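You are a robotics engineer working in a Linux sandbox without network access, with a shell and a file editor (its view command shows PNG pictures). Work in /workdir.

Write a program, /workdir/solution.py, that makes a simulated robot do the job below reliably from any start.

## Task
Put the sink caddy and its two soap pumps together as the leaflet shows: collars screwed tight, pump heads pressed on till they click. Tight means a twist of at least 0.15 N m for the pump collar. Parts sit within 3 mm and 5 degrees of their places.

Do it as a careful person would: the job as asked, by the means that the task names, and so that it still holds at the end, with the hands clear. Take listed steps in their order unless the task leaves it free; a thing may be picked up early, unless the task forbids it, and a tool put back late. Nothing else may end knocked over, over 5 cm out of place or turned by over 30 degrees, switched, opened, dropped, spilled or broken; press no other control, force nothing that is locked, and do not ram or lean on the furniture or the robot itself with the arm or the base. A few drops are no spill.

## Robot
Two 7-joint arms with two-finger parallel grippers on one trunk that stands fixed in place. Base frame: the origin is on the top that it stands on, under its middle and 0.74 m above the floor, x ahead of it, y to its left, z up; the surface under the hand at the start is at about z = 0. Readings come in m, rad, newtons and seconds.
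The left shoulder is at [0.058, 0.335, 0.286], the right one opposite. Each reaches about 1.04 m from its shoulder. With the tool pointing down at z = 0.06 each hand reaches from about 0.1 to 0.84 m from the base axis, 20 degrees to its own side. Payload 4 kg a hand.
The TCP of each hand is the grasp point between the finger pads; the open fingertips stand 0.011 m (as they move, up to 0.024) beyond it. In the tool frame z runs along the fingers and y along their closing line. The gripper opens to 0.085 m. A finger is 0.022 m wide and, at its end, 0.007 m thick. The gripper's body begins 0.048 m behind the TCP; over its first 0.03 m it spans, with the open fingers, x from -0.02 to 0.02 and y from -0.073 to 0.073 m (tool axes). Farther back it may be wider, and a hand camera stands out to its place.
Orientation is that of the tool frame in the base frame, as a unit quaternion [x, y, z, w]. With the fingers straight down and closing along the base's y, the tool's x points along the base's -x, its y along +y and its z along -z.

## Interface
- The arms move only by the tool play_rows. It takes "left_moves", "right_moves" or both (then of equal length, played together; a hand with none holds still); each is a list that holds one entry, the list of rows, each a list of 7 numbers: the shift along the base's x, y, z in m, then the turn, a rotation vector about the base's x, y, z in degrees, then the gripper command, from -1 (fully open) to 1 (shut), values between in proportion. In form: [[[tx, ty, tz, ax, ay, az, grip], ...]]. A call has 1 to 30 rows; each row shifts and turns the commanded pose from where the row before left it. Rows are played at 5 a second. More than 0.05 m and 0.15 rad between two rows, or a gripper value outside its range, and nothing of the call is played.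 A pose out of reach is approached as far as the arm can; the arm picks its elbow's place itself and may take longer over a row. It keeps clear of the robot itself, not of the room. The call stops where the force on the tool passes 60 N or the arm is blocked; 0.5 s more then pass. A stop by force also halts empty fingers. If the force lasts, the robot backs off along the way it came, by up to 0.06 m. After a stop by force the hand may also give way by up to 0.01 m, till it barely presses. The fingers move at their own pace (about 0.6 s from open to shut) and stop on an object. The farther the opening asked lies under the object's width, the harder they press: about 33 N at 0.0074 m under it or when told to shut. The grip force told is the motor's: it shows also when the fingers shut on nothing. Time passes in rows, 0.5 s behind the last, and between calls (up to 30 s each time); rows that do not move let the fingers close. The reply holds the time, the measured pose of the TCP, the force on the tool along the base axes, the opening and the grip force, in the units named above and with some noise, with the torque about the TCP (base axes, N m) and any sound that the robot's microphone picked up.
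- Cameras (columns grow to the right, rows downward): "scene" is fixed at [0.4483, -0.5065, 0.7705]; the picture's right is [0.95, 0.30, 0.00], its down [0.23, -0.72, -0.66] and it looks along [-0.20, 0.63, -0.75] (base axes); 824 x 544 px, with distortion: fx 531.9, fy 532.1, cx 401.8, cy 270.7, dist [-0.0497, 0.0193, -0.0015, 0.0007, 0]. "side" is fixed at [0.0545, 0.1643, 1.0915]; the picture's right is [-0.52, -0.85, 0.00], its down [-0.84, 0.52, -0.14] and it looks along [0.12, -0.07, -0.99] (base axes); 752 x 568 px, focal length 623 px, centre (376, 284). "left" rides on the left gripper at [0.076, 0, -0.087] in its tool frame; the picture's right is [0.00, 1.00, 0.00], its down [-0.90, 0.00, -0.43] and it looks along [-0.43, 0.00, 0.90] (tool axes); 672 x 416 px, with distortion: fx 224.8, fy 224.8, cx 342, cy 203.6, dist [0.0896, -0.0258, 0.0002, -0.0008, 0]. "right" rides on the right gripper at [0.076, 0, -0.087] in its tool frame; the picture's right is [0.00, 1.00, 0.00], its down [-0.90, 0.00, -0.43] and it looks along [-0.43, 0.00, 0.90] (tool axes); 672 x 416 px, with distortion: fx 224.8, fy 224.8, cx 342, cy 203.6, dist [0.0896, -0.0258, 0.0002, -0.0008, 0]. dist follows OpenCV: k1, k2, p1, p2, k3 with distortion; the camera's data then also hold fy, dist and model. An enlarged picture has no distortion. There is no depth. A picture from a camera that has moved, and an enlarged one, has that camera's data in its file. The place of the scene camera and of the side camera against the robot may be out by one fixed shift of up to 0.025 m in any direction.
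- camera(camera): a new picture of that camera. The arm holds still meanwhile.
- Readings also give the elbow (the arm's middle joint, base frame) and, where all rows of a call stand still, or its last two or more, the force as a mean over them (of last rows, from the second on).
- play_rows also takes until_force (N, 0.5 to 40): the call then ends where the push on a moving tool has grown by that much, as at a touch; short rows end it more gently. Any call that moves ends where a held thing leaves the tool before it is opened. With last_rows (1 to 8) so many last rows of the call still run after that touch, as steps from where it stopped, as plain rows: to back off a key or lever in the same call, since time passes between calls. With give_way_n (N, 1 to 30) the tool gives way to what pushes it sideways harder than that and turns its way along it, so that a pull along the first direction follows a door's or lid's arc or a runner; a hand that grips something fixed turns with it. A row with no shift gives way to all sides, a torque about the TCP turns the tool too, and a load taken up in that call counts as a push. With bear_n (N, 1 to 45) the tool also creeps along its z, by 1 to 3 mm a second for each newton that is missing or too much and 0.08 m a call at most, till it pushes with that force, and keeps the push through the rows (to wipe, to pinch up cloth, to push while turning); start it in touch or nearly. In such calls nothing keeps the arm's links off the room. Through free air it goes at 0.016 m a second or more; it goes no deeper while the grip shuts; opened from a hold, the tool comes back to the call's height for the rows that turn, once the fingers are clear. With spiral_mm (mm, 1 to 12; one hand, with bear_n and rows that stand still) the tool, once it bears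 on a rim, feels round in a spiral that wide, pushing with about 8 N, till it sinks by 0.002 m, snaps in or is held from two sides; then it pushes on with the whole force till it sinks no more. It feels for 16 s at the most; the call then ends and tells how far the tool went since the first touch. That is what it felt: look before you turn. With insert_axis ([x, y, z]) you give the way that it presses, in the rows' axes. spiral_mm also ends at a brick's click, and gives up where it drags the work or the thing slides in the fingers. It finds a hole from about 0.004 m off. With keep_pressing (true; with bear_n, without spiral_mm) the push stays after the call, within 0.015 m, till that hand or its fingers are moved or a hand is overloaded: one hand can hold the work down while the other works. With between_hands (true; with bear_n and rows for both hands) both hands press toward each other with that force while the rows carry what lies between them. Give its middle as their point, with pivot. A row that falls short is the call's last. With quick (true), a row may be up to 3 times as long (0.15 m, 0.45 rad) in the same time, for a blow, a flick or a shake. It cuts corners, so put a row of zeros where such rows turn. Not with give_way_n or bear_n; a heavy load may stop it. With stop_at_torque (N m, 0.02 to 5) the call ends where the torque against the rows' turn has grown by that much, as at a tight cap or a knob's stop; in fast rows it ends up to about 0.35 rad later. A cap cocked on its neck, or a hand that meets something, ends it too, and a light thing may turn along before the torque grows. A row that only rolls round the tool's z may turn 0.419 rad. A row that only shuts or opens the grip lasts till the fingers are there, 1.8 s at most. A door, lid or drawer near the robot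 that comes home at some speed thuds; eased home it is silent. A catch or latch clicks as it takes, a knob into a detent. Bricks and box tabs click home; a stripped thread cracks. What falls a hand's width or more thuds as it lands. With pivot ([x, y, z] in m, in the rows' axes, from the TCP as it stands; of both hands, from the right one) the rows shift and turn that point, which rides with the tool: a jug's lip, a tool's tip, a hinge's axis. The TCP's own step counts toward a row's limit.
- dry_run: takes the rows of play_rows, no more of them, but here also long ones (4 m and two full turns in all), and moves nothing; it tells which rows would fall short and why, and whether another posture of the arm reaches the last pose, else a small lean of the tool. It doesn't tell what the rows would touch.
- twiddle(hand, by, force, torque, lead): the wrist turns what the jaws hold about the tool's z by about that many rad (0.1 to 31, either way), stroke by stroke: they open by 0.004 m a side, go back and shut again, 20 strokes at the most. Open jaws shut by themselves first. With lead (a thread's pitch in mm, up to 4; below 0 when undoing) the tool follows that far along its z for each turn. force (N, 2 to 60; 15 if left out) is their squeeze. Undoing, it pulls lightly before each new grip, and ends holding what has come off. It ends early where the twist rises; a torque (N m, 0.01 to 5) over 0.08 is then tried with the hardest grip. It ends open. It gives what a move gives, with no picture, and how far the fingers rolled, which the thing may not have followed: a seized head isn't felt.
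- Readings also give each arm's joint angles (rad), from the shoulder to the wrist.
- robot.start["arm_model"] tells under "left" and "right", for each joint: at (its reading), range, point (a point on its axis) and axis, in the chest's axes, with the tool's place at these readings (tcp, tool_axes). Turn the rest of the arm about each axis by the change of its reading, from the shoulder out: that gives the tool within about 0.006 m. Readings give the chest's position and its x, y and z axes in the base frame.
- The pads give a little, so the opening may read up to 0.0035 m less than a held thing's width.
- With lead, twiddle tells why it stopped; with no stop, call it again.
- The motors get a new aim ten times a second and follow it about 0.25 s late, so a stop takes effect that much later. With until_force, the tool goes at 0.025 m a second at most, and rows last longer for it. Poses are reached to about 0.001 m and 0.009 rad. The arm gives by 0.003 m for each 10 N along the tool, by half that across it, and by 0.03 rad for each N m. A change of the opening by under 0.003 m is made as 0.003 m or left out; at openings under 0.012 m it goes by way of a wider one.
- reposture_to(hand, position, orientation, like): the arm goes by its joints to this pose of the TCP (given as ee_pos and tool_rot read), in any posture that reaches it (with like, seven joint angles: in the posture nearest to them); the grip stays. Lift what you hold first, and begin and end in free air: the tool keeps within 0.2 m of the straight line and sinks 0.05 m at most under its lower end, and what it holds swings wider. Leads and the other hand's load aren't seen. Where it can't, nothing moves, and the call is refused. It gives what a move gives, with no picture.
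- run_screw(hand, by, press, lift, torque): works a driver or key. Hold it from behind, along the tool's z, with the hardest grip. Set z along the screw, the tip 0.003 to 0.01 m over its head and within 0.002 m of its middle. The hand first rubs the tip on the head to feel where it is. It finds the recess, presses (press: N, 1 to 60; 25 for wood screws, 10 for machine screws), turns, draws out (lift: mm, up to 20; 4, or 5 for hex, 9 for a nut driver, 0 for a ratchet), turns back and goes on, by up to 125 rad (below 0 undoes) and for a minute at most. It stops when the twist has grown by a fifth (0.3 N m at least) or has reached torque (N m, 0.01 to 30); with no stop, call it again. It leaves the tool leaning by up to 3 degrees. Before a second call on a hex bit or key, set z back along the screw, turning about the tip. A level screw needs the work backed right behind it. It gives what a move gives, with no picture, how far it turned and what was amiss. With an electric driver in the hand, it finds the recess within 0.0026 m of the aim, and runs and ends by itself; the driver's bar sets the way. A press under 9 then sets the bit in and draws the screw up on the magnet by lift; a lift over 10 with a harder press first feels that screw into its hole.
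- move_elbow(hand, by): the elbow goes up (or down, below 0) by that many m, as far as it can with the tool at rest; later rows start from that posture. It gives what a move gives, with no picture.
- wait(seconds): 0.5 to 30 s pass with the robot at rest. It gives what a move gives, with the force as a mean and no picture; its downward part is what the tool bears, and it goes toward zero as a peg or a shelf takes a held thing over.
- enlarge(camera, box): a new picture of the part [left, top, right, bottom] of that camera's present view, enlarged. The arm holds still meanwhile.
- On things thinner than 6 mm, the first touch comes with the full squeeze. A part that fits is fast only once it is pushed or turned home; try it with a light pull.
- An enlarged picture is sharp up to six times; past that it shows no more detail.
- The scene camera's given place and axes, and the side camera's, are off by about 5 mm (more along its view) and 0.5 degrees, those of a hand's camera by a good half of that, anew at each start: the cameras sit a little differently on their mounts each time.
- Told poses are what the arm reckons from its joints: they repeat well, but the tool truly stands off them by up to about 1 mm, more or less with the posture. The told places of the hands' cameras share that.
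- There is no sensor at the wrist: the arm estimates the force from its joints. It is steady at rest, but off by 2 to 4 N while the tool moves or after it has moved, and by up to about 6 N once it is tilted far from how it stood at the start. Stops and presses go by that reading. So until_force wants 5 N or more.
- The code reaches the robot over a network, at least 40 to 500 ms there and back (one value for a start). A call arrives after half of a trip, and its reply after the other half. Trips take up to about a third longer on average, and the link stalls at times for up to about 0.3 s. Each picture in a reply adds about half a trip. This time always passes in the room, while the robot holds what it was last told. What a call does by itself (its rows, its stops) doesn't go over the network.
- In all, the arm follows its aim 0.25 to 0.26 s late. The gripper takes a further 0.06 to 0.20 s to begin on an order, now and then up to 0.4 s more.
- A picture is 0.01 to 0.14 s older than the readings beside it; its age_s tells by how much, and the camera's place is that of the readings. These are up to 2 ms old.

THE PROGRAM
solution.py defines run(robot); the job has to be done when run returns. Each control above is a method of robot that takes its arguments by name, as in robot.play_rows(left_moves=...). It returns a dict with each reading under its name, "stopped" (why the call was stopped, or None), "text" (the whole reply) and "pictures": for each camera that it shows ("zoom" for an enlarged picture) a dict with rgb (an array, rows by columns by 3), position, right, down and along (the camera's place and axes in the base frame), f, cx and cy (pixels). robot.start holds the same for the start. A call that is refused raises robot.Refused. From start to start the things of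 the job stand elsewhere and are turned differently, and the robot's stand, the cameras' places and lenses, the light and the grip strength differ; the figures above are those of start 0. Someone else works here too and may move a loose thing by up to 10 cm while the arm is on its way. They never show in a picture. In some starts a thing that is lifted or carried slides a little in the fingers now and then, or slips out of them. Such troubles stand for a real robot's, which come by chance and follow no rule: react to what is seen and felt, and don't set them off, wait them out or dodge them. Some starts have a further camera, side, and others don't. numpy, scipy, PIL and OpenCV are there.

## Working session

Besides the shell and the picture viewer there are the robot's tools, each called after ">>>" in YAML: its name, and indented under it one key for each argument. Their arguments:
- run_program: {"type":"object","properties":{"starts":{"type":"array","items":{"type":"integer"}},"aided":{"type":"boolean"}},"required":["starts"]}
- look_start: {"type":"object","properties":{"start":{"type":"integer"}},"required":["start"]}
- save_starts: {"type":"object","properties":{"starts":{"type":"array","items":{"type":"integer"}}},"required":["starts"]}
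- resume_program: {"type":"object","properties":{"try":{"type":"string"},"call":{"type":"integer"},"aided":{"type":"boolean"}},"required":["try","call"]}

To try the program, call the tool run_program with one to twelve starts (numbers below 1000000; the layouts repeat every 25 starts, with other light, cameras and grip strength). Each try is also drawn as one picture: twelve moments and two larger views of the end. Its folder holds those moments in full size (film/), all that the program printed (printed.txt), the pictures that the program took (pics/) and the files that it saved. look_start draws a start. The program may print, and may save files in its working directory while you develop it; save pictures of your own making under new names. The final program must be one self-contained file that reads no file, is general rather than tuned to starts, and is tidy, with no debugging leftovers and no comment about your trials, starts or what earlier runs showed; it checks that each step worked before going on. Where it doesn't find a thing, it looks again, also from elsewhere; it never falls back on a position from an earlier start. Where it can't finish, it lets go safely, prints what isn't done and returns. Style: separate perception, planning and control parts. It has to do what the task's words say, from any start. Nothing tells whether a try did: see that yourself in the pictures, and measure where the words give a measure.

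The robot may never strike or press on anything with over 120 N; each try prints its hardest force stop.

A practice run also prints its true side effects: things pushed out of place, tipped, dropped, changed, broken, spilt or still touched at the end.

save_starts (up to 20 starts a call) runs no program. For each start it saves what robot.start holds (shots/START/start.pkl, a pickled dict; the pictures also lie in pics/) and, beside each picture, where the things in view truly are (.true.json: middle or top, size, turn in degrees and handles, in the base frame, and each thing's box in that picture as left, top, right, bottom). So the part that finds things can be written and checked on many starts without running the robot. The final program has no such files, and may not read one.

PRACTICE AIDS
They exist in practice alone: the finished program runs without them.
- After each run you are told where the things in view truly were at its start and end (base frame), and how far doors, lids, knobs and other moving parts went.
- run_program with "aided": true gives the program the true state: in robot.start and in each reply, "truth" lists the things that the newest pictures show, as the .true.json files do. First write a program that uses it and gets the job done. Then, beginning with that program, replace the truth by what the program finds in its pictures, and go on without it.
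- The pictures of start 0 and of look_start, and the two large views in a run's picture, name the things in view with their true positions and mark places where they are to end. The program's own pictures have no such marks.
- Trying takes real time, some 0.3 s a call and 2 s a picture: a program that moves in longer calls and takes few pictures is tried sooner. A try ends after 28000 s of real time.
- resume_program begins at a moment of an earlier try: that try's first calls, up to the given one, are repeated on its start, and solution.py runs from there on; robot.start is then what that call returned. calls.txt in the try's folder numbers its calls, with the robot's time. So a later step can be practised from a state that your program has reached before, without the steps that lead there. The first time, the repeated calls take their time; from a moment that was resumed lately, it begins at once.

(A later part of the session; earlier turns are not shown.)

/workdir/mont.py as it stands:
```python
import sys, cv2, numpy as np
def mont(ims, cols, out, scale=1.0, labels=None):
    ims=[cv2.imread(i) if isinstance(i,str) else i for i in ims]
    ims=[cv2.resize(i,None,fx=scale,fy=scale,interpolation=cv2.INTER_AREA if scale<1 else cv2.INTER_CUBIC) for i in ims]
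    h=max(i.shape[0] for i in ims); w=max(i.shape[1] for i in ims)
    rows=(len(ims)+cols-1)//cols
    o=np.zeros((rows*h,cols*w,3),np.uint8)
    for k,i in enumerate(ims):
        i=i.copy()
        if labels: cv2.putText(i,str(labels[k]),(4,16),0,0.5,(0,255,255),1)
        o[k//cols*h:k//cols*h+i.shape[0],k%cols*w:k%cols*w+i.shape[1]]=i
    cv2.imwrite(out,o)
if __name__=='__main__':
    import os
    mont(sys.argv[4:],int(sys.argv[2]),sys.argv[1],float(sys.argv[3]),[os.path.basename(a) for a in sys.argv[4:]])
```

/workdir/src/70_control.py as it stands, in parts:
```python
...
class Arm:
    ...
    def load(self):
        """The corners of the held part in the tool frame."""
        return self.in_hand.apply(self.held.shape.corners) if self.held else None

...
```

>>> run_program:
  starts: [25]
  aided: true

```text
start 25: the program ran to its end; ended at 739 s after 451 calls; force stops 0; side effects: none; picture: runs/020_start25/film.png
truly, at the start (base frame, m): sink caddy middle [0.3, 0.078, 0.018], turned -168.0 degrees; amber soap bottle middle [0.216, 0.221, 0.052], turned -105.0 degrees; pump barrel middle [0.224, -0.187, 0.072], turned 153.0 degrees; pump spring middle [0.14, 0.229, 0.013], turned -145.0 degrees; pump plunger middle [0.144, -0.147, 0.041], turned 153.0 degrees; green soap bottle middle [0.311, -0.231, 0.052], turned -24.0 degrees; pump barrel middle [0.185, -0.168, 0.072], turned 153.0 degrees; pump spring middle [0.415, -0.238, 0.013], turned 7.0 degrees; pump plunger middle [0.108, -0.129, 0.041], turned 153.0 degrees; brush cup middle [0.206, 0.382, 0.024], turned 62.0 degrees; pot brush middle [0.374, 0.276, 0.041], turned 76.0 degrees; pump collar middle [0.296, 0.287, 0.015], turned 55.0 degrees; pump head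 middle [0.368, 0.349, 0.012], turned -153.0 degrees; pump collar middle [0.098, 0.074, 0.015], turned -171.0 degrees; pump head middle [0.492, -0.011, 0.012], turned -60.0 degrees; thumb nut middle [0.385, 0.546, 0.008], turned 180.0 degrees
truly, at the end (base frame, m): sink caddy middle [0.3, 0.078, 0.018], turned -168.0 degrees; amber soap bottle middle [0.375, 0.094, 0.06], turned -78.0 degrees; pump barrel middle [0.227, 0.062, 0.072], turned 154.0 degrees; pump spring middle [0.227, 0.063, 0.095], turned -128.0 degrees; pump plunger middle [0.144, -0.147, 0.041], turned 160.0 degrees; green soap bottle middle [0.226, 0.062, 0.06], turned -78.0 degrees; pump barrel middle [0.375, 0.093, 0.072], turned 149.0 degrees; pump spring middle [0.376, 0.092, 0.095], turned -6.0 degrees; pump plunger middle [0.376, 0.093, 0.135], turned -169.0 degrees; brush cup middle [0.206, 0.382, 0.024], turned 62.0 degrees; pot brush middle [0.374, 0.276, 0.041], turned 76.0 degrees; pump collar middle [0.296, 0.287, 0.015], turned 55.0 degrees; pump head middle [0.368, 0.349, 0.012], turned -153.0 degrees; pump collar middle [0.098, 0.074, 0.015], turned -171.0 degrees; pump head middle [0.492, -0.011, 0.012], turned -60.0 degrees; impeller middle [0.263, 0.69, 0.013], turned -180.0 degrees
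Setback: the spring for the amber bottle does not go in.
Setback: the plunger slipped out of the left hand.
Setback: no hand can get at the plunger for the green bottle.
Setback: no hand can get at the plunger for the green bottle.
Setback: no hand can get at the plunger for the green bottle.
Setback: no hand can get at the plunger for the green bottle.
Setback: no hand can get at the plunger for the green bottle.
Setback: no hand can get at the plunger for the green bottle.
Setback: no hand can get at the plunger for the green bottle.
Setback: no hand can get at the plunger for the green bottle.
Setback: no hand can get at the plunger for the green bottle.
Cannot go on: too many setbacks.
Not done: plunger for the green bottle, collar for the amber bottle, collar for the green bottle, head for the amber bottle, head for the green bottle, cup, brush
```

```bash
cd /workdir; cut -c1-200 runs/020_start25/log.txt | head -220
```

```text
    5    2    2     0    m001 calibrate brush sup ['0.95', '0.93'] change 0.1 -2.8 -3.2 -0.1 -0.1 0.1 
    6    2    3     0 scan p002 left [0.4263 0.4816 0.2691]
   10    4    4     0    m002 bear_out caddy sup ['0.86'] change 3.2 -3.7 -0.3 0.0 0.0 0.9 err 0.5 -1.4 -0.3 yaw -0.1 tilt 0.0/0
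   11    4    5     0    m003 bear_out caddy sup ['0.10'] change 4.0 3.8 -0.1 0.0 0.0 -0.0 err 141.3 -29.0 -0.1 yaw -56.1 tilt 0.0/0
   13    4    6     0    m004 bear_out caddy sup ['0.19'] change 0.9 0.4 0.2 -0.0 -0.0 -1.5 err -22.8 499.6 0.2 yaw -75.9 tilt 0.0/0
   15    5    7     0    m005 bear_out stand sup ['0.13'] change -1.3 0.0 0.0 0.0 0.0 0.0 
   17    5    8     0    m006 bear_out stand sup ['0.23'] change 7.2 -3.3 0.1 -0.0 -0.0 3.2 
   19    5    9     0    m007 bear_out amber bottle sup ['0.29'] change 0.3 -1.6 0.0 -0.0 -0.0 0.7 err 319.5 -51.3 0.0 yaw 15.7 tilt 0.0/0
   21    6   10     0    m008 bear_out brush sup ['0.59'] change 1.6 -2.1 -0.5 -0.1 0.0 -0.0 err -0.2 -0.8 -0.5 yaw 0.0 tilt 0.1/0
   22    6   11     0    m009 bear_out cup sup ['0.13'] change 0.3 1.1 0.0 0.0 -0.0 -0.0 err 158.5 -39.7 0.0 yaw 0.0 tilt 0.0/0
   24    6   12     0    m010 bear_out cup sup ['0.24'] change 1.2 7.1 0.1 0.0 -0.0 0.0 err 71.4 94.3 0.1 yaw 0.0 tilt 0.0/0
   25    6   13     0    m011 bear_out cup sup ['0.19'] change -1.3 -1.5 0.1 0.0 0.0 -0.0 err 80.9 -90.3 0.1 yaw 0.0 tilt 0.0/0
   28    7   14     0    m012 bear_out head sup ['0.79'] change 1.9 3.1 -0.5 -0.0 0.0 4.0 err 0.1 -0.6 -0.5 yaw -0.5 tilt 0.0/0
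   30    8   15     0    m013 bear_out head sup ['0.28'] change 1.5 2.8 0.0 -0.0 -0.0 1.2 err -76.4 -44.9 0.0 yaw 75.4 tilt 0.0/0
   31    8   16     0    m014 bear_out head sup ['0.39'] change -0.4 2.9 0.4 0.0 0.0 1.4 err 9.7 391.2 0.4 yaw -160.6 tilt 0.0/0
   33    8   17     0    m015 bear_out head sup ['0.22'] change 1.1 -1.5 0.1 -0.0 0.0 2.1 err -110.4 144.0 0.1 yaw -39.2 tilt 0.0/0
   35    8   18     0    m016 bear_out collar sup ['0.73'] change -0.7 1.1 -0.2 -0.0 -0.0 0.0 err -0.4 -0.7 -0.2 yaw 0.0 tilt 0.0/0
   37    9   19     0    m017 bear_out collar sup ['0.20'] change 3.1 -1.0 -0.0 0.0 -0.0 -0.0 err 83.4 437.2 -0.0 yaw 0.0 tilt 0.0/0
   38    9   20     0    m018 bear_out collar sup ['0.28'] change 0.8 -1.4 -0.0 0.0 0.0 -0.0 err 437.1 376.9 -0.0 yaw 0.0 tilt 0.0/0
   40    9   21     0    m019 bear_out collar sup ['0.22'] change -0.3 4.9 -0.1 -0.0 -0.0 0.0 err -24.1 175.2 -0.1 yaw 0.0 tilt 0.0/0
   41    9   22     0    m020 bear_out spring sup ['0.28'] change -2.9 1.3 0.0 0.0 0.0 -0.0 err 237.3 437.6 0.0 yaw 0.0 tilt 0.0/0
   43   10   23     0    m021 bear_out spring sup ['0.24'] change -1.2 3.7 0.0 -0.0 0.0 0.0 err 239.0 320.0 0.0 yaw 0.0 tilt 0.0/0
   44   10   24     0    m022 bear_out spring sup ['0.28'] change -3.2 0.4 -0.1 0.0 0.0 -0.0 err 237.1 376.6 -0.1 yaw 0.0 tilt 0.0/0
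   46   10   25     0    m023 bear_out spring sup ['0.31'] change 10.6 -0.5 0.0 0.0 0.1 -0.0 err 250.9 499.8 0.0 yaw 0.0 tilt 0.1/0
   49   10   27     0    m024 calibrate brush sup ['0.92', '0.87'] change -0.2 -0.3 -1.2 0.5 0.1 -0.4 
   51   10   28     0 scan p027 right [0.375  0.0309 0.2723]
   54   12   29     0    m025 bear_out caddy sup ['0.86'] change -0.7 1.9 -0.9 0.1 0.0 -6.6 err 0.6 0.2 -0.9 yaw -0.3 tilt 0.1/0
   58   13   30     0    m026 bear_out stand sup ['0.09'] change -2.3 2.6 0.1 0.0 0.0 -0.7 
   61   14   31     0    m027 bear_out stand sup ['0.12'] change -2.5 0.6 0.0 -0.0 0.0 1.0 
   63   14   32     0    m028 bear_out green bottle sup ['0.71'] change 2.7 -0.1 -0.3 -0.0 0.1 -1.3 err 0.0 -0.8 -0.3 yaw 0.2 tilt 0.1/0
   65   14   33     0    m029 bear_out cup sup ['0.08'] change -1.6 0.2 -0.1 0.0 -0.0 -0.0 err 268.7 -388.5 -0.1 yaw 0.0 tilt 0.0/0
   67   15   34     0    m030 bear_out cup sup ['0.11'] change 1.5 3.0 0.2 -0.0 0.0 -0.0 err 175.8 -73.7 0.2 yaw 0.0 tilt 0.0/0
   68   15   35     0    m031 bear_out cup sup ['0.10'] change 3.2 -0.0 0.1 -0.0 0.0 -0.0 err 321.5 -200.7 0.1 yaw 0.0 tilt 0.0/0
   70   16   36     0    m032 bear_out head sup ['0.84'] change 3.7 -1.6 -0.2 -0.0 -0.0 -4.8 err 0.3 -0.0 -0.2 yaw -1.1 tilt 0.0/0
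   72   16   37     0    m033 bear_out spring sup ['0.72'] change -1.7 -0.1 0.1 0.1 -0.0 -0.0 err -0.4 -0.8 0.1 yaw 0.0 tilt 0.1/0
   74   16   38     0    m034 bear_out spring sup ['0.47'] change -4.4 -3.4 0.2 0.0 0.1 0.0 err -207.0 -12.1 0.2 yaw 0.0 tilt 0.1/0
   75   16   39     0    m035 bear_out spring sup ['0.26'] change 1.5 -3.6 -0.2 -0.0 0.0 -0.0 err 257.8 96.7 -0.2 yaw 0.0 tilt 0.0/0
   77   16   40     0    m036 bear_out spring sup ['0.43'] change -1.6 -2.7 -0.0 0.0 -0.0 0.0 err 263.8 76.7 -0.0 yaw 0.0 tilt 0.0/0
   80   16   41    43    reposture dq 0.70 extra 39.6 off-like 0.05
   85   16   43    46 scan p040 left [0.1257 0.7048 0.3401]
   89   18   44    46    m037 bear_out stand sup ['0.16'] change 3.9 -0.8 -0.0 0.0 -0.0 -0.7 
   90   18   45    46    m038 bear_out stand sup ['0.12'] change 1.0 0.4 0.1 0.0 0.0 -2.8 
   92   19   46    46    m039 bear_out stand sup ['0.12'] change -1.4 2.3 0.1 0.0 0.0 0.3 
   95   19   47    46    m040 bear_out amber bottle sup ['0.67'] change 1.5 -1.8 0.6 -0.0 -0.0 -11.8 err -0.6 -0.3 0.6 yaw 3.2 tilt 0.0/0
   97   19   48    46    m041 bear_out cup sup ['0.83'] change 2.7 -3.6 -0.5 0.0 0.1 -0.0 err 0.6 -1.1 -0.5 yaw 0.0 tilt 0.1/0
   98   20   49    46    m042 bear_out collar sup ['0.26'] change -1.9 0.4 -0.2 0.0 -0.0 -0.0 err 74.0 445.9 -0.2 yaw 0.0 tilt 0.0/0
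  100   20   50    46    m043 bear_out collar sup ['0.26'] change -0.5 3.1 -0.2 -0.0 0.0 0.0 err -76.5 68.6 -0.2 yaw 0.0 tilt 0.0/0
  102   20   51    46    m044 bear_out spring sup ['0.24'] change -0.5 -2.2 0.0 0.0 -0.0 -0.0 err 235.5 313.3 0.0 yaw 0.0 tilt 0.0/0
  103   20   52    46    m045 bear_out spring sup ['0.69'] change 3.3 -1.5 0.0 0.0 0.0 0.0 err -120.7 125.9 0.0 yaw 0.0 tilt 0.0/0
  105   21   53    46    m046 bear_out spring sup ['0.33'] change -4.3 -5.6 -0.1 0.0 -0.0 0.0 err 235.6 373.9 -0.1 yaw 0.0 tilt 0.0/0
  110   21   55    59 scan p051 right [ 0.417  -0.2004  0.3392]
  112   21   56    59    m047 bear_out collar sup ['0.09'] change -5.0 1.5 -0.2 -0.0 -0.0 0.0 err 389.8 -614.5 -0.2 yaw 0.0 tilt 0.0/0
  116   22   57    59    m048 bear_out spring sup ['0.23'] change -3.9 0.5 0.1 -0.0 -0.0 -0.0 err -222.1 44.5 0.1 yaw 0.0 tilt 0.0/0
  118   22   58    59    m049 bear_out spring sup ['0.26'] change -5.1 0.1 0.2 -0.0 -0.0 -0.0 err -271.4 68.1 0.2 yaw 0.0 tilt 0.0/0
  120   22   59    59    m050 bear_out spring sup ['0.25'] change 5.8 4.5 -0.2 -0.0 -0.0 -0.0 err -296.4 52.6 -0.2 yaw 0.0 tilt 0.0/0
  123   22   60    67    reposture dq 0.86 extra 4.5 off-like 0.07
  126   22   61    67 scan p056 left [-0.0353  0.4947  0.34  ]
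  128   23   62    67    m051 bear_out stand sup ['0.14'] change 1.0 3.9 -0.0 0.0 -0.0 -0.9 
  130   23   63    67    m052 bear_out collar sup ['0.45'] change 1.8 8.2 0.3 0.0 0.0 -0.0 err 69.9 382.4 0.3 yaw 0.0 tilt 0.0/0
  132   23   64    67    m053 bear_out collar sup ['0.19'] change 5.7 1.5 0.2 -0.0 0.0 -0.0 err -70.3 271.7 0.2 yaw 0.0 tilt 0.0/0
  134   24   65    67    m054 bear_out collar sup ['0.20'] change -0.5 6.5 -0.1 0.0 -0.0 -0.0 err -76.5 188.7 -0.1 yaw 0.0 tilt 0.0/0
  136   24   66    67    m055 bear_out spring sup ['0.37'] change -3.1 -2.0 0.0 -0.0 0.1 -0.0 err -247.0 330.2 0.0 yaw 0.0 tilt 0.1/0
  137   24   67    67    m056 bear_out spring sup ['0.21'] change 0.8 -3.1 -0.1 0.0 0.0 0.0 err 76.8 505.2 -0.1 yaw 0.0 tilt 0.0/0
  139   24   68    67    m057 bear_out spring sup ['0.26'] change 3.5 4.5 0.3 0.0 0.0 0.0 err 139.5 396.8 0.3 yaw 0.0 tilt 0.0/0
  142   24   69    78    reposture dq 1.15 extra 6.3 off-like 0.06
  144   24   70    78 scan p064 right [ 0.0268 -0.143   0.3399]
  148   25   71    78    m058 bear_out stand sup ['0.57'] change 5.8 1.2 -0.2 0.0 -0.0 -3.0 
  149   25   72    78    m059 bear_out collar sup ['0.46'] change -2.7 5.2 -0.2 0.1 -0.0 -0.0 err 365.1 -188.9 -0.2 yaw 0.0 tilt 0.1/0
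  151   26   73    78    m060 bear_out collar sup ['0.06'] change 6.1 -0.2 0.2 -0.0 0.0 -0.0 err 77.9 -26.4 0.2 yaw 0.0 tilt 0.0/0
  153   26   74    78    m061 bear_out spring sup ['0.70'] change 1.6 0.2 0.1 -0.0 0.0 0.0 err -0.6 -0.9 0.1 yaw 0.0 tilt 0.0/0
  158   26   76    86 scan p069 left [-0.2313  0.5744  0.3401]
  160   26   77    86    m062 bear_out collar sup ['0.25'] change 0.2 2.4 -0.0 0.0 -0.0 0.0 err -68.9 182.2 -0.0 yaw 0.0 tilt 0.0/0
  162   27   78    86    m063 bear_out collar sup ['0.21'] change 2.8 -0.2 0.2 0.0 0.0 -0.0 err -74.3 443.7 0.2 yaw 0.0 tilt 0.0/0
  163   27   79    86    m064 bear_out collar sup ['0.27'] change 7.3 -3.1 0.6 -0.0 0.0 -0.0 err -49.8 276.7 0.6 yaw 0.0 tilt 0.0/0
  167   27   80    93    reposture dq 0.96 extra 3.2 off-like 0.05
  173   27   82    96 scan p073 right [ 0.4169 -0.4602  0.34  ]
  175   27   83    96    m065 bear_out collar sup ['0.26'] change 7.7 5.1 -0.2 0.0 -0.0 0.0 err 4.0 -232.1 -0.2 yaw 0.0 tilt 0.0/0
  177   28   84    96    m066 bear_out collar sup ['0.16'] change 4.2 7.3 0.2 -0.0 0.0 0.0 err 104.5 -273.8 0.2 yaw 0.0 tilt 0.0/0
  178   28   85    96    m067 bear_out collar sup ['0.15'] change 3.6 4.4 0.4 -0.0 -0.0 -0.0 err 209.9 -325.7 0.4 yaw 0.0 tilt 0.0/0
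  181   28   86   104    reposture dq 0.94 extra 3.2 off-like 0.00
  188   28   88   108 scan p077 left [0.5855 0.5214 0.3407]
  190   28   89   108    m068 bear_out collar sup ['0.28'] change 1.9 -2.7 -0.1 0.0 -0.0 -0.0 err -126.0 80.2 -0.1 yaw 0.0 tilt 0.0/0
  192   29   90   108    m069 bear_out collar sup ['0.38'] change 1.7 -0.6 -0.1 0.0 -0.0 -0.0 err -134.2 330.4 -0.1 yaw 0.0 tilt 0.0/0
  193   29   91   108    m070 bear_out collar sup ['0.40'] change 0.7 -0.5 -0.1 0.0 -0.0 -0.0 err -167.3 334.4 -0.1 yaw 0.0 tilt 0.0/0
  203   29   94   121    route right 3 off 0.08
  204   29   95   121 scan p081 right [-0.0857 -0.2076  0.3399]
  206   29   96   121    m071 bear_out collar sup ['0.28'] change 4.2 5.2 -0.0 0.0 -0.0 -0.0 err -88.7 -408.7 -0.0 yaw 0.0 tilt 0.0/0
  208   29   97   121    m072 bear_out collar sup ['0.15'] change -2.8 -2.1 -0.2 -0.0 -0.0 -0.0 err -187.7 167.9 -0.2 yaw 0.0 tilt 0.0/0
  210   30   98   121    m073 bear_out collar sup ['0.13'] change -2.7 -3.2 -0.2 0.0 -0.0 -0.0 err -187.6 102.9 -0.2 yaw 0.0 tilt 0.0/0
  214   30  100   126 scan p085 left [0.4893 0.6904 0.3395]
  216   30  101   126    m074 bear_out collar sup ['0.25'] change -1.8 1.8 0.0 0.0 0.0 0.0 err 97.1 445.3 0.0 yaw 0.0 tilt 0.0/0
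  218   30  102   126    m075 bear_out collar sup ['0.31'] change 2.4 4.9 -0.4 -0.0 -0.0 0.0 err -10.6 -23.6 -0.4 yaw 0.0 tilt 0.0/0
  220   31  103   126    m076 bear_out collar sup ['0.31'] change 3.8 -0.5 -0.1 0.0 0.0 0.0 err -105.2 59.0 -0.1 yaw 0.0 tilt 0.0/0
  229   31  106   137 scan p089 left [-0.3003  0.6317  0.3398]
  233   31  108   140 scan p090 right [-0.2318 -0.0858  0.3401]
  234   31  109   140    m077 bear_out collar sup ['0.48'] change -5.2 4.3 -0.1 0.1 0.0 -0.0 err -4.6 147.3 -0.1 yaw 0.0 tilt 0.1/0
  236   31  110   140    m078 bear_out collar sup ['0.36'] change 10.7 0.2 0.5 -0.0 -0.0 -0.0 err -84.8 -412.9 0.5 yaw 0.0 tilt 0.0/0
  238   31  111   140    m079 bear_out collar sup ['0.14'] change 4.8 3.8 0.3 -0.0 0.0 -0.0 err 93.4 -301.2 0.3 yaw 0.0 tilt 0.0/0
  242   32  113   146 scan p094 left [-0.2193  0.816   0.3401]
  244   32  114   146    m080 bear_out collar sup ['0.46'] change 1.7 6.9 -0.2 0.0 -0.0 -0.0 err -124.0 315.6 -0.2 yaw 0.0 tilt 0.1/0
  246   32  115   146    m081 bear_out collar sup ['0.19'] change 2.8 -1.2 0.3 -0.0 0.0 -0.0 err -38.9 459.5 0.3 yaw 0.0 tilt 0.0/0
  247   32  116   146    m082 bear_out collar sup ['0.22'] change -1.7 5.4 0.1 -0.0 0.0 -0.0 err -391.4 806.1 0.1 yaw 0.0 tilt 0.0/0
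  262   33  119   162    route right 3 off 0.01
  263   33  120   162 scan p098 right [ 0.5012 -0.4906  0.3402]
  266   33  121   162    m083 bear_out collar sup ['0.34'] change 3.0 -1.9 -0.3 0.0 -0.0 -0.0 err 103.9 -285.0 -0.3 yaw 0.0 tilt 0.0/0
  268   33  122   162    m084 bear_out collar sup ['0.23'] change -4.2 -3.9 -0.0 -0.0 0.0 -0.0 err 68.8 -279.0 -0.0 yaw 0.0 tilt 0.0/0
  269   34  123   162    m085 bear_out collar sup ['0.11'] change -0.1 -2.9 -0.0 0.0 -0.0 0.0 err 496.8 -629.9 -0.0 yaw 0.0 tilt 0.0/0
  276   34  124   172    reposture dq 1.79 extra 3.3 off-like 0.01
  278   34  125   172 scan p102 right [0.4888 0.0302 0.3397]
  280   34  126   172    m086 bear_out collar sup ['0.73'] change -0.9 0.2 -0.3 0.0 -0.0 0.0 err -1.7 -1.1 -0.3 yaw 0.0 tilt 0.0/0
  291   34  128   182 scan p104 right [0.1577 0.2217 0.3399]
  291   35  128   182 carved 17 (array([0.9311, 0.3648, 0.    ], dtype=float32), np.float64(0.9018241864442825))
  292   36  128   182    site [ 0.3006  0.0782 -0.0009] 12 2.1
  293   37  128   182    site [ 0.3006  0.0782 -0.0009] -168 2.0
  299   42  128   182 STEP amber bottle
  307   42  129   193 dock get amber bottle right [0.2154 0.2207 0.0006] tilt 0 cost 0.4
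  315   43  132   198    m087 measure amber bottle sup ['0.82'] change 0.4 0.3 -0.2 0.2 -0.1 -3.1 err -1.2 -0.4 0.4 yaw 0.1 tilt 0.2/0
  318   43  134   200    m088 measure amber bottle sup ['0.83', '0.82'] change 0.0 0.1 0.0 0.0 0.1 -0.1 err -1.2 -0.3 0.5 yaw 0.0 tilt 0.3/0
  328   43  139   210    grip amber bottle 0.0521
  334   43  141   213 dock put amber bottle right [0.375  0.0936 0.0071] tilt -0 cost 0.1
  341   43  144   216    m089 measure caddy sup ['0.87'] change 0.4 -1.8 0.1 0.1 -0.0 0.0 err -1.1 -0.5 -0.9 yaw -0.2 tilt 0.1/0
  345   43  146   218    m090 measure caddy sup ['0.87', '0.86'] change 0.0 0.0 -0.2 0.1 0.1 0.0 err -1.1 -0.5 -1.1 yaw -0.2 tilt 0.2/0
  347   44  147   218    m091 measure_held amber bottle sup ['0.71'] change -0.3 -0.1 0.1 0.0 -0.1 -0.0 err -1.2 -0.2 1.3 yaw -0.0 tilt 0.5/1
  347   44  147   218    m092 measure_held amber bottle sup ['0.71'] change -0.4 -0.1 0.2 0.0 -0.1 -0.0 err -1.3 -0.2 1.2 yaw -0.1 tilt 0.5/1
  358   44  151   227    stopped: stopped in row 13 (right hand): the force on the tool changed by as much as was asked; the {'until_force': 6.0} [0.3745 0.094  0.0893] F [-0.4, 0.4, 2.3]
  358   44  151   227    lower (0.034, -0.006) {'step': 0.003} left 1.3
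  364   44  154   232 STEP green bottle
  366   44  155   234 dock get green bottle left [ 0.311  -0.2318 -0.0003] tilt -0 cost 0.5
  383   44  160   250    route left 3 off 0.30
  385   45  161   250    m093 measure green bottle sup ['0.80'] change 0.7 -1.5 0.5 -0.2 0.0 -0.4 err 1.1 -2.0 0.2 yaw -0.2 tilt 0.3/0
  388   45  163   252    m094 measure green bottle sup ['0.80', '0.83'] change -0.1 -0.1 0.2 -0.1 0.1 0.1 err 1.1 -2.1 0.3 yaw -0.1 tilt 0.4/0
  397   45  168   262    grip green bottle 0.0521
  402   45  170   265 dock put green bottle left [0.2244 0.0619 0.0066] tilt 0 cost 0.7
  413   45  173   270    m095 measure caddy sup ['0.93'] change 0.1 3.0 0.4 -0.0 -0.0 -0.0 err -0.2 -3.4 -0.6 yaw -0.2 tilt 0.2/0
  417   45  175   273    m096 measure caddy sup ['0.92', '0.92'] change -0.2 -0.1 0.4 -0.0 -0.0 0.0 err -0.1 -3.2 -0.2 yaw -0.2 tilt 0.2/0
  420   45  176   273    m097 measure_held green bottle sup ['0.31'] change 0.3 0.1 -0.1 -0.0 0.4 -0.1 err -2.0 0.3 0.2 yaw 0.2 tilt 0.1/1
  420   46  176   273    m098 measure_held green bottle sup ['0.34'] change 0.2 0.1 1.9 -0.0 0.1 -0.0 err -2.2 0.3 -1.8 yaw 0.1 tilt 0.4/1
  428   46  180   280    stopped: stopped in row 4 (left hand): the force on the tool changed by as much as was asked; the c {'until_force': 6.0} [0.2248 0.0601 0.1157] F [0.1, 0.1, 0.3]
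  428   46  180   280    lower (0.034, -0.006) {'step': 0.003} left 27.3
  444   46  181   289    stopped: stopped in row 2 (left hand): it sank and bears again, or is held from two sides; the comm {'bear_n': 8, 'spiral_mm': 3, 'insert_axis': [0, 0, -1]} [0.2239 0.0633 0.0
  447   46  182   291    stopped: stopped in row 3 (left hand): the force on the tool changed by as much as was asked; the c {'until_force': 6.0} [0.2236 0.0636 0.0891] F [-0.5, 0.1, 0.6]
  447   46  182   291    lower (None, -0.006) {'step': 0.003} left 0.7
  452   46  185   295 STEP barrel for the amber bottle
  457   48  186   299 dock get barrel left [ 0.1842 -0.1679  0.0178] tilt 0 cost 0.1
  461   48  188   302    m099 measure barrel sup ['0.77'] change 2.6 0.0 -0.1 -0.4 -0.3 0.0 err -1.9 -2.3 -0.3 yaw 0.0 tilt 0.5/0
  464   48  190   304    m100 measure barrel sup ['0.74', '0.79'] change -0.2 0.4 0.1 0.3 0.2 -0.0 err -2.1 -1.9 -0.2 yaw 0.0 tilt 0.8/0
  472   48  195   312    grip barrel 0.0176
  477   48  197   315 dock put barrel left [0.3749 0.0913 0.0193] tilt 0 cost 0.4
  487   48  201   320    m101 measure amber bottle sup ['0.91'] change -1.5 0.1 0.1 -0.0 0.0 -0.1 err -1.6 -3.0 1.4 yaw -0.3 tilt 0.1/0
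  492   49  203   323    m102 measure amber bottle sup ['0.90', '0.66'] change -0.1 0.1 -0.3 0.0 0.1 -0.1 err -1.8 -3.0 1.1 yaw -0.4 tilt 0.2/0
  495   49  204   323    m103 measure_held barrel sup ['0.32'] change -0.2 0.1 -0.3 0.1 -0.2 -0.0 err -0.5 -0.9 0.3 yaw 0.0 tilt 0.4/3
  495   49  204   323    m104 measure_held barrel sup ['0.34'] change -0.0 0.0 -0.6 0.1 -0.4 0.0 err -0.6 -0.9 0.5 yaw 0.0 tilt 0.6/3
  513   49  209   337    stopped: stopped in row 6 (left hand): the force on the tool changed by as much as was asked; the c {'until_force': 6.0} [0.3743 0.0909 0.1417] F [-0.3, -0.2, 0.9]
  513   49  209   337    lower (0.1, -0.006) {'step': 0.003} left -0.7
  519   49  212   342 STEP barrel for the green bottle
  522   50  213   345 dock get barrel left [ 0.2239 -0.1881  0.0178] tilt 0 cost 0.0
  526   50  215   348    m105 measure barrel sup ['0.82'] change 3.1 -0.3 -0.1 -0.4 -0.3 0.0 err -0.8 -2.8 -0.3 yaw 0.0 tilt 0.5/0
  528   50  217   350    m106 measure barrel sup ['0.79', '0.78'] change -0.2 0.4 -0.1 0.3 0.1 -0.0 err -0.9 -2.5 -0.4 yaw 0.0 tilt 0.7/0
  535   50  222   357    grip barrel 0.0179
  540   50  224   361 dock put barrel left [0.2248 0.0624 0.0182] tilt 0 cost 1.0
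  548   50  228   366    m107 measure green bottle sup ['0.91'] change -0.8 3.1 0.3 0.2 -0.1 -0.1 err -1.9 -2.7 0.5 yaw -0.3 tilt 0.2/0
  552   51  230   368    m108 measure green bottle sup ['0.91', '0.50'] change 0.0 -0.0 0.2 0.0 0.1 -0.1 err -1.9 -2.7 0.7 yaw -0.4 tilt 0.3/0
  554   51  231   368    m109 measure_held barrel sup ['0.27'] change -0.1 0.1 -0.3 -0.1 0.0 -0.0 err -0.4 -1.7 0.1 yaw 0.0 tilt 0.5/2
  554   51  231   368    m110 measure_held barrel sup ['0.31'] change 0.0 0.1 -1.7 -0.1 -0.7 -0.0 err -0.8 -1.5 1.5 yaw 0.0 tilt 1.1/2
  571   51  234   380    stopped: stopped in row 6 (left hand): the force on the tool changed by as much as was asked; the c {'until_force': 6.0} [0.2248 0.0589 0.1407] F [0.1, 0.1, 0.5]
  571   51  234   380    lower (0.1, -0.006) {'step': 0.003} left -0.8
  577   51  237   385 STEP spring for the amber bottle
  580   52  238   388 dock get spring left [ 0.4146 -0.2388  0.0001] tilt -0 cost 0.2
  584   52  240   391    m111 measure spring sup ['0.73'] change 2.1 -1.4 0.3 -0.1 -0.0 0.0 err -1.8 -2.9 0.3 yaw 0.0 tilt 0.1/0
  587   53  242   393    m112 measure spring sup ['0.54', '0.81'] change 0.6 0.4 0.5 -0.0 0.0 0.0 err -1.1 -2.8 0.9 yaw 0.0 tilt 0.1/0
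  593   53  247   401    grip spring 0.0115
  598   53  249   404 dock put spring left [0.3742 0.0919 0.1147] tilt 0 cost 0.6
  606   53  253   410    m113 measure barrel sup ['0.92'] change -1.1 1.0 -0.3 0.6 -0.1 0.0 err -1.5 -2.3 0.1 yaw 0.0 tilt 0.6/0
  609   53  255   412    m114 measure barrel sup ['0.92', '0.78'] change -0.4 0.2 -0.6 0.1 0.3 0.0 err -2.0 -2.2 -0.6 yaw 0.0 tilt 0.9/0
  617   53  259   419    stopped: stopped in row 10 (left hand): the force on the tool changed by as much as was asked; the  {'until_force': 5} [0.3752 0.0906 0.1631] F [-0.1, 0.1, 0.2]
  624   53  263   423    m115 measure barrel sup ['0.90'] change -0.2 -0.3 0.2 -0.0 -0.2 -0.0 err -2.2 -2.4 -0.4 yaw 0.0 tilt 0.7/0
  627   53  265   425    m116 measure barrel sup ['0.91', '0.59'] change -0.0 0.1 -0.2 0.0 -0.0 -0.0 err -2.2 -2.4 -0.6 yaw 0.0 tilt 0.7/0
  636   53  269   432    stopped: stopped in row 9 (left hand): the force on the tool changed by as much as was asked; the c {'until_force': 5} [0.3748 0.0895 0.1632] F [0.3, -0.3, 0.6]
  644   54  273   436    m117 measure barrel sup ['0.92'] change 0.3 0.0 0.3 -0.1 -0.0 -0.0 err -1.8 -2.4 -0.3 yaw 0.0 tilt 0.7/0
  647   54  275   438    m118 measure barrel sup ['0.90', '0.75'] change -0.4 0.2 -0.8 0.2 0.3 0.0 err -2.2 -2.1 -1.2 yaw 0.0 tilt 0.9/0
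  656   54  279   445    stopped: stopped in row 9 (left hand): the force on the tool changed by as much as was asked; the c {'until_force': 5} [0.3759 0.0902 0.163 ] F [0.1, -1.3, 1.0]
  664   54  283   449    m119 measure barrel sup ['0.90'] change 0.2 0.0 0.5 -0.1 -0.2 0.0 err -2.0 -2.1 -0.6 yaw 0.0 tilt 0.8/0
  667   54  285   451    m120 measure barrel sup ['0.89', '0.77'] change -0.0 -0.1 -0.1 -0.1 0.0 0.0 err -2.1 -2.2 -0.8 yaw 0.0 tilt 0.8/0
  674   54  288   457    stopped: stopped in row 10 (left hand): the force on the tool changed by as much as was asked; the  {'until_force': 5} [0.3724 0.0915 0.1631] F [1.4, -0.5, 2.1]
  681   55  292   461    m121 measure barrel sup ['0.91'] change 0.4 -0.1 0.3 0.1 -0.1 0.0 err -1.7 -2.3 -0.4 yaw 0.0 tilt 0.7/0
  685   55  294   463    m122 measure barrel sup ['0.91', '0.79'] change -0.3 0.1 -0.7 0.1 0.2 -0.0 err -2.0 -2.2 -1.1 yaw 0.0 tilt 0.9/0
  693   55  298   470    stopped: stopped in row 9 (left hand): the force on the tool changed by as much as was asked; the c {'until_force': 5} [0.377  0.0894 0.1632] F [0.1, -0.6, 1.0]
  702   55  302   474    m123 measure barrel sup ['0.89'] change 0.1 0.1 0.6 0.0 0.1 -0.0 err -1.9 -2.1 -0.5 yaw 0.0 tilt 1.0/0
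  706   55  304   476    m124 measure barrel sup ['0.90', '0.75'] change -0.0 -0.0 0.2 0.0 0.1 -0.0 err -2.0 -2.1 -0.3 yaw 0.0 tilt 1.1/0
  714   55  308   484    stopped: stopped in row 9 (left hand): the force on the tool changed by as much as was asked; the c {'until_force': 5} [0.3716 0.0914 0.1632] F [0.4, -0.5, 1.2]
  718   55  310   486 dock put spring left [ 0.38 -0.08  0.  ] tilt 0 cost 0.0
  729   55  313   494    stopped: stopped in row 10 (left hand): the force on the tool changed by as much as was asked; the  {'until_force': 6.0} [ 0.3808 -0.0801  0.0381] F [0.4, -0.4, 0.4]
  733   55  316   498 PRINT Setback: the spring for the amber bottle does not go in.
  733   55  316   498 STEP spring for the amber bottle
  738   57  317   501 dock get spring right [ 0.38 -0.08  0.  ] tilt 0 cost 0.4
  745   57  319   510    route left 3 off 0.29
  750   57  321   514    m125 measure spring sup ['0.66'] change 0.2 -0.9 0.2 0.0 0.1 0.0 err -0.9 0.0 0.2 yaw 0.0 tilt 0.1/0
  753   58  323   516    m126 measure spring sup ['0.64', '0.73'] change -0.1 0.1 0.0 -0.1 -0.0 0.0 err -0.8 0.2 0.2 yaw 0.0 tilt 0.1/0
  761   58  328   524    grip spring 0.0115
  765   58  330   527 dock put spring right [0.374  0.0907 0.1139] tilt 0 cost 0.5
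  773   58  334   532    m127 measure barrel sup ['0.92'] change 0.4 2.1 -0.0 -0.1 -0.6 0.0 err -1.2 -0.1 -0.4 yaw 0.0 tilt 0.5/0
  776   58  336   534    m128 measure barrel sup ['0.91', '0.54'] change 0.0 0.0 -0.1 0.0 -0.0 -0.0 err -1.2 -0.1 -0.5 yaw 0.0 tilt 0.5/0
  790   58  343   546 STEP spring for the green bottle
  792   59  344   548 dock get spring right [0.1394 0.228  0.0001] tilt -15 cost 0.6
  796   59  346   551    m129 measure spring sup ['0.61'] change 0.0 1.5 0.5 -0.0 -0.0 0.0 err -1.7 0.1 0.6 yaw 0.0 tilt 0.0/0
  799   59  348   553    m130 measure spring sup ['0.61', '0.68'] change 0.2 -0.1 -0.5 -0.0 0.0 0.0 err -1.8 0.3 0.1 yaw 0.0 tilt 0.1/0
  806   59  353   561    grip spring 0.0115
  811   59  355   564 dock put spring right [0.2249 0.0592 0.1143] tilt -15 cost 0.8
  819   59  359   568    m131 measure barrel sup ['0.81'] change 1.9 -1.9 -0.5 0.6 -0.9 0.0 err -1.6 -0.2 -0.6 yaw 0.0 tilt 1.1/0
  822   59  361   571    m132 measure barrel sup ['0.83', '0.70'] change -0.1 -0.0 0.5 -0.0 0.3 0.0 err -1.7 -0.2 -0.1 yaw 0.0 tilt 1.3/0
  832   59  368   583 STEP plunger for the amber bottle
  838   63  369   588 dock get plunger left [ 0.1071 -0.1286  0.0138] tilt 0 cost 0.9
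  849   63  373   602    m133 measure plunger sup ['0.93'] change -0.2 1.4 -0.1 0.2 0.0 -0.0 err 0.5 -0.0 -0.2 yaw 0.0 tilt 0.2/0
  851   63  375   604    m134 measure plunger sup ['0.82', '0.91'] change 0.1 0.2 -0.0 0.0 0.1 -0.0 err 0.4 -0.2 -0.3 yaw 0.0 tilt 0.2/0
  858   63  380   612    grip plunger 0.0081
  864   63  382   615 dock put plunger left [0.3743 0.0929 0.1078] tilt -0 cost 1.6
  875   63  386   621    m135 measure barrel sup ['0.90'] change 1.2 0.2 0.2 0.2 -0.9 0.0 err -0.0 0.0 -0.3 yaw 0.0 tilt 0.4/0
  880   64  388   623    m136 measure barrel sup ['0.87', '0.75'] change -0.5 0.2 -0.3 0.2 0.5 0.0 err 0.5 -0.0 -0.6 yaw 0.0 tilt 0.9/0
  882   64  389   623    m137 measure_held plunger sup ['0.84'] change 0.4 -0.2 0.6 0.1 -0.1 0.0 err 0.1 -0.1 -0.7 yaw 0.0 tilt 0.6/0
  882   64  389   623    m138 measure_held plunger sup ['0.85'] change 0.1 -0.2 0.9 0.1 -0.3 0.0 err 0.4 -0.1 -1.0 yaw 0.0 tilt 0.7/0
```

```bash
cd /workdir; tail -n +221 runs/020_start25/log.txt | cut -c7-190 | grep -v "bear_out" | head -40; grep -n "" runs/020_start25/calls.txt | sed -n '60,85p' | cut -c1-150 | head -0; python3 - <<'EOF'
import cv2, pickle, numpy as np
from mont import mont
ims=[cv2.imread("runs/020_start25/room.png")]
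for n in (40, 64, 102):
    d=pickle.load(open("runs/020_start25/rec/p%03d.pkl"%n,"rb")); im=cv2.imdecode(d["rgb"],1)[...,::-1].copy(); h=cv2.imdecode(d["hidden"],0)>0; im[h]=im[h]//2+np.array([100,0,0],np.uint8); ims.append(im)
ims[0]=cv2.resize(ims[0],(672,416),interpolation=cv2.INTER_NEAREST)
mont(ims,2,"tmp/m1.png",1,["room","40","64","102"])
EOF
```

```text
  64  393   631    stopped: stopped in row 10 (left hand): the force on the tool changed by as much as was asked; the  {'until_force': 6.0} [0.3746 0.0926 0.1707] F [-0.1, -1.2, 1.1]
  64  393   631    lower (0.023, -0.006) {'step': 0.003} left -0.8
  64  396   635 STEP plunger for the green bottle
  65  397   638 dock get plunger left [ 0.1428 -0.1468  0.0138] tilt 0 cost 0.9
  65  399   641    m139 measure plunger sup ['0.90'] change -0.3 1.3 -0.0 0.2 0.0 -0.0 err 1.1 -0.1 -0.2 yaw 0.0 tilt 0.2/0
  66  401   643    m140 measure plunger sup ['0.29', '0.90'] change 0.1 0.5 0.3 0.1 0.1 0.0 err 1.0 -0.5 0.1 yaw 0.0 tilt 0.2/0
  66  406   651    grip plunger 0.0081
  66  407   652 PRINT Setback: the plunger slipped out of the left hand.
  66  412   660 scan p154 left [ 0.1445 -0.1478  0.1982]
  66  414   664 scan p155 left [ 0.1412 -0.1335  0.3405]
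  67  418   671 scan p158 left [ 0.1415 -0.1328  0.34  ]
  68  422   680 scan p161 left [ 0.1415 -0.1326  0.34  ]
  69  425   685 scan p163 left [0.3513 0.0857 0.3399]
  70  428   691 scan p164 right [ 0.2055 -0.4517  0.3395]
  70  431   702 scan p166 left [0.2386 0.265  0.3398]
  72  436   710    reposture dq 0.97 extra 4.2 off-like 0.05
  72  438   714 scan p171 right [-0.0857 -0.452   0.3395]
  73  443   719 scan p175 left [0.2056 0.2079 0.34  ]
  74  444   719 STEP plunger for the green bottle
  74  444   719 PRINT Setback: no hand can get at the plunger for the green bottle.
  74  444   719 STEP plunger for the green bottle
  74  444   719 PRINT Setback: no hand can get at the plunger for the green bottle.
  74  444   719 STEP plunger for the green bottle
  74  444   719 PRINT Setback: no hand can get at the plunger for the green bottle.
  74  444   719 STEP plunger for the green bottle
  74  444   719 PRINT Setback: no hand can get at the plunger for the green bottle.
  74  444   719 STEP plunger for the green bottle
  74  444   719 PRINT Setback: no hand can get at the plunger for the green bottle.
  74  444   719 STEP plunger for the green bottle
  74  444   719 PRINT Setback: no hand can get at the plunger for the green bottle.
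  74  444   719 STEP plunger for the green bottle
  74  444   719 PRINT Setback: no hand can get at the plunger for the green bottle.
  74  444   719 STEP plunger for the green bottle
  74  444   719 PRINT Setback: no hand can get at the plunger for the green bottle.
  74  444   719 STEP plunger for the green bottle
  74  444   719 PRINT Setback: no hand can get at the plunger for the green bottle.
  74  444   719 PRINT Cannot go on: too many setbacks.
  74  448   737 PRINT Not done: plunger for the green bottle, collar for the amber bottle, collar for the green bottle, head for the amber bottle, head for the green bottle, cup, brush
  74  448   737 END
```

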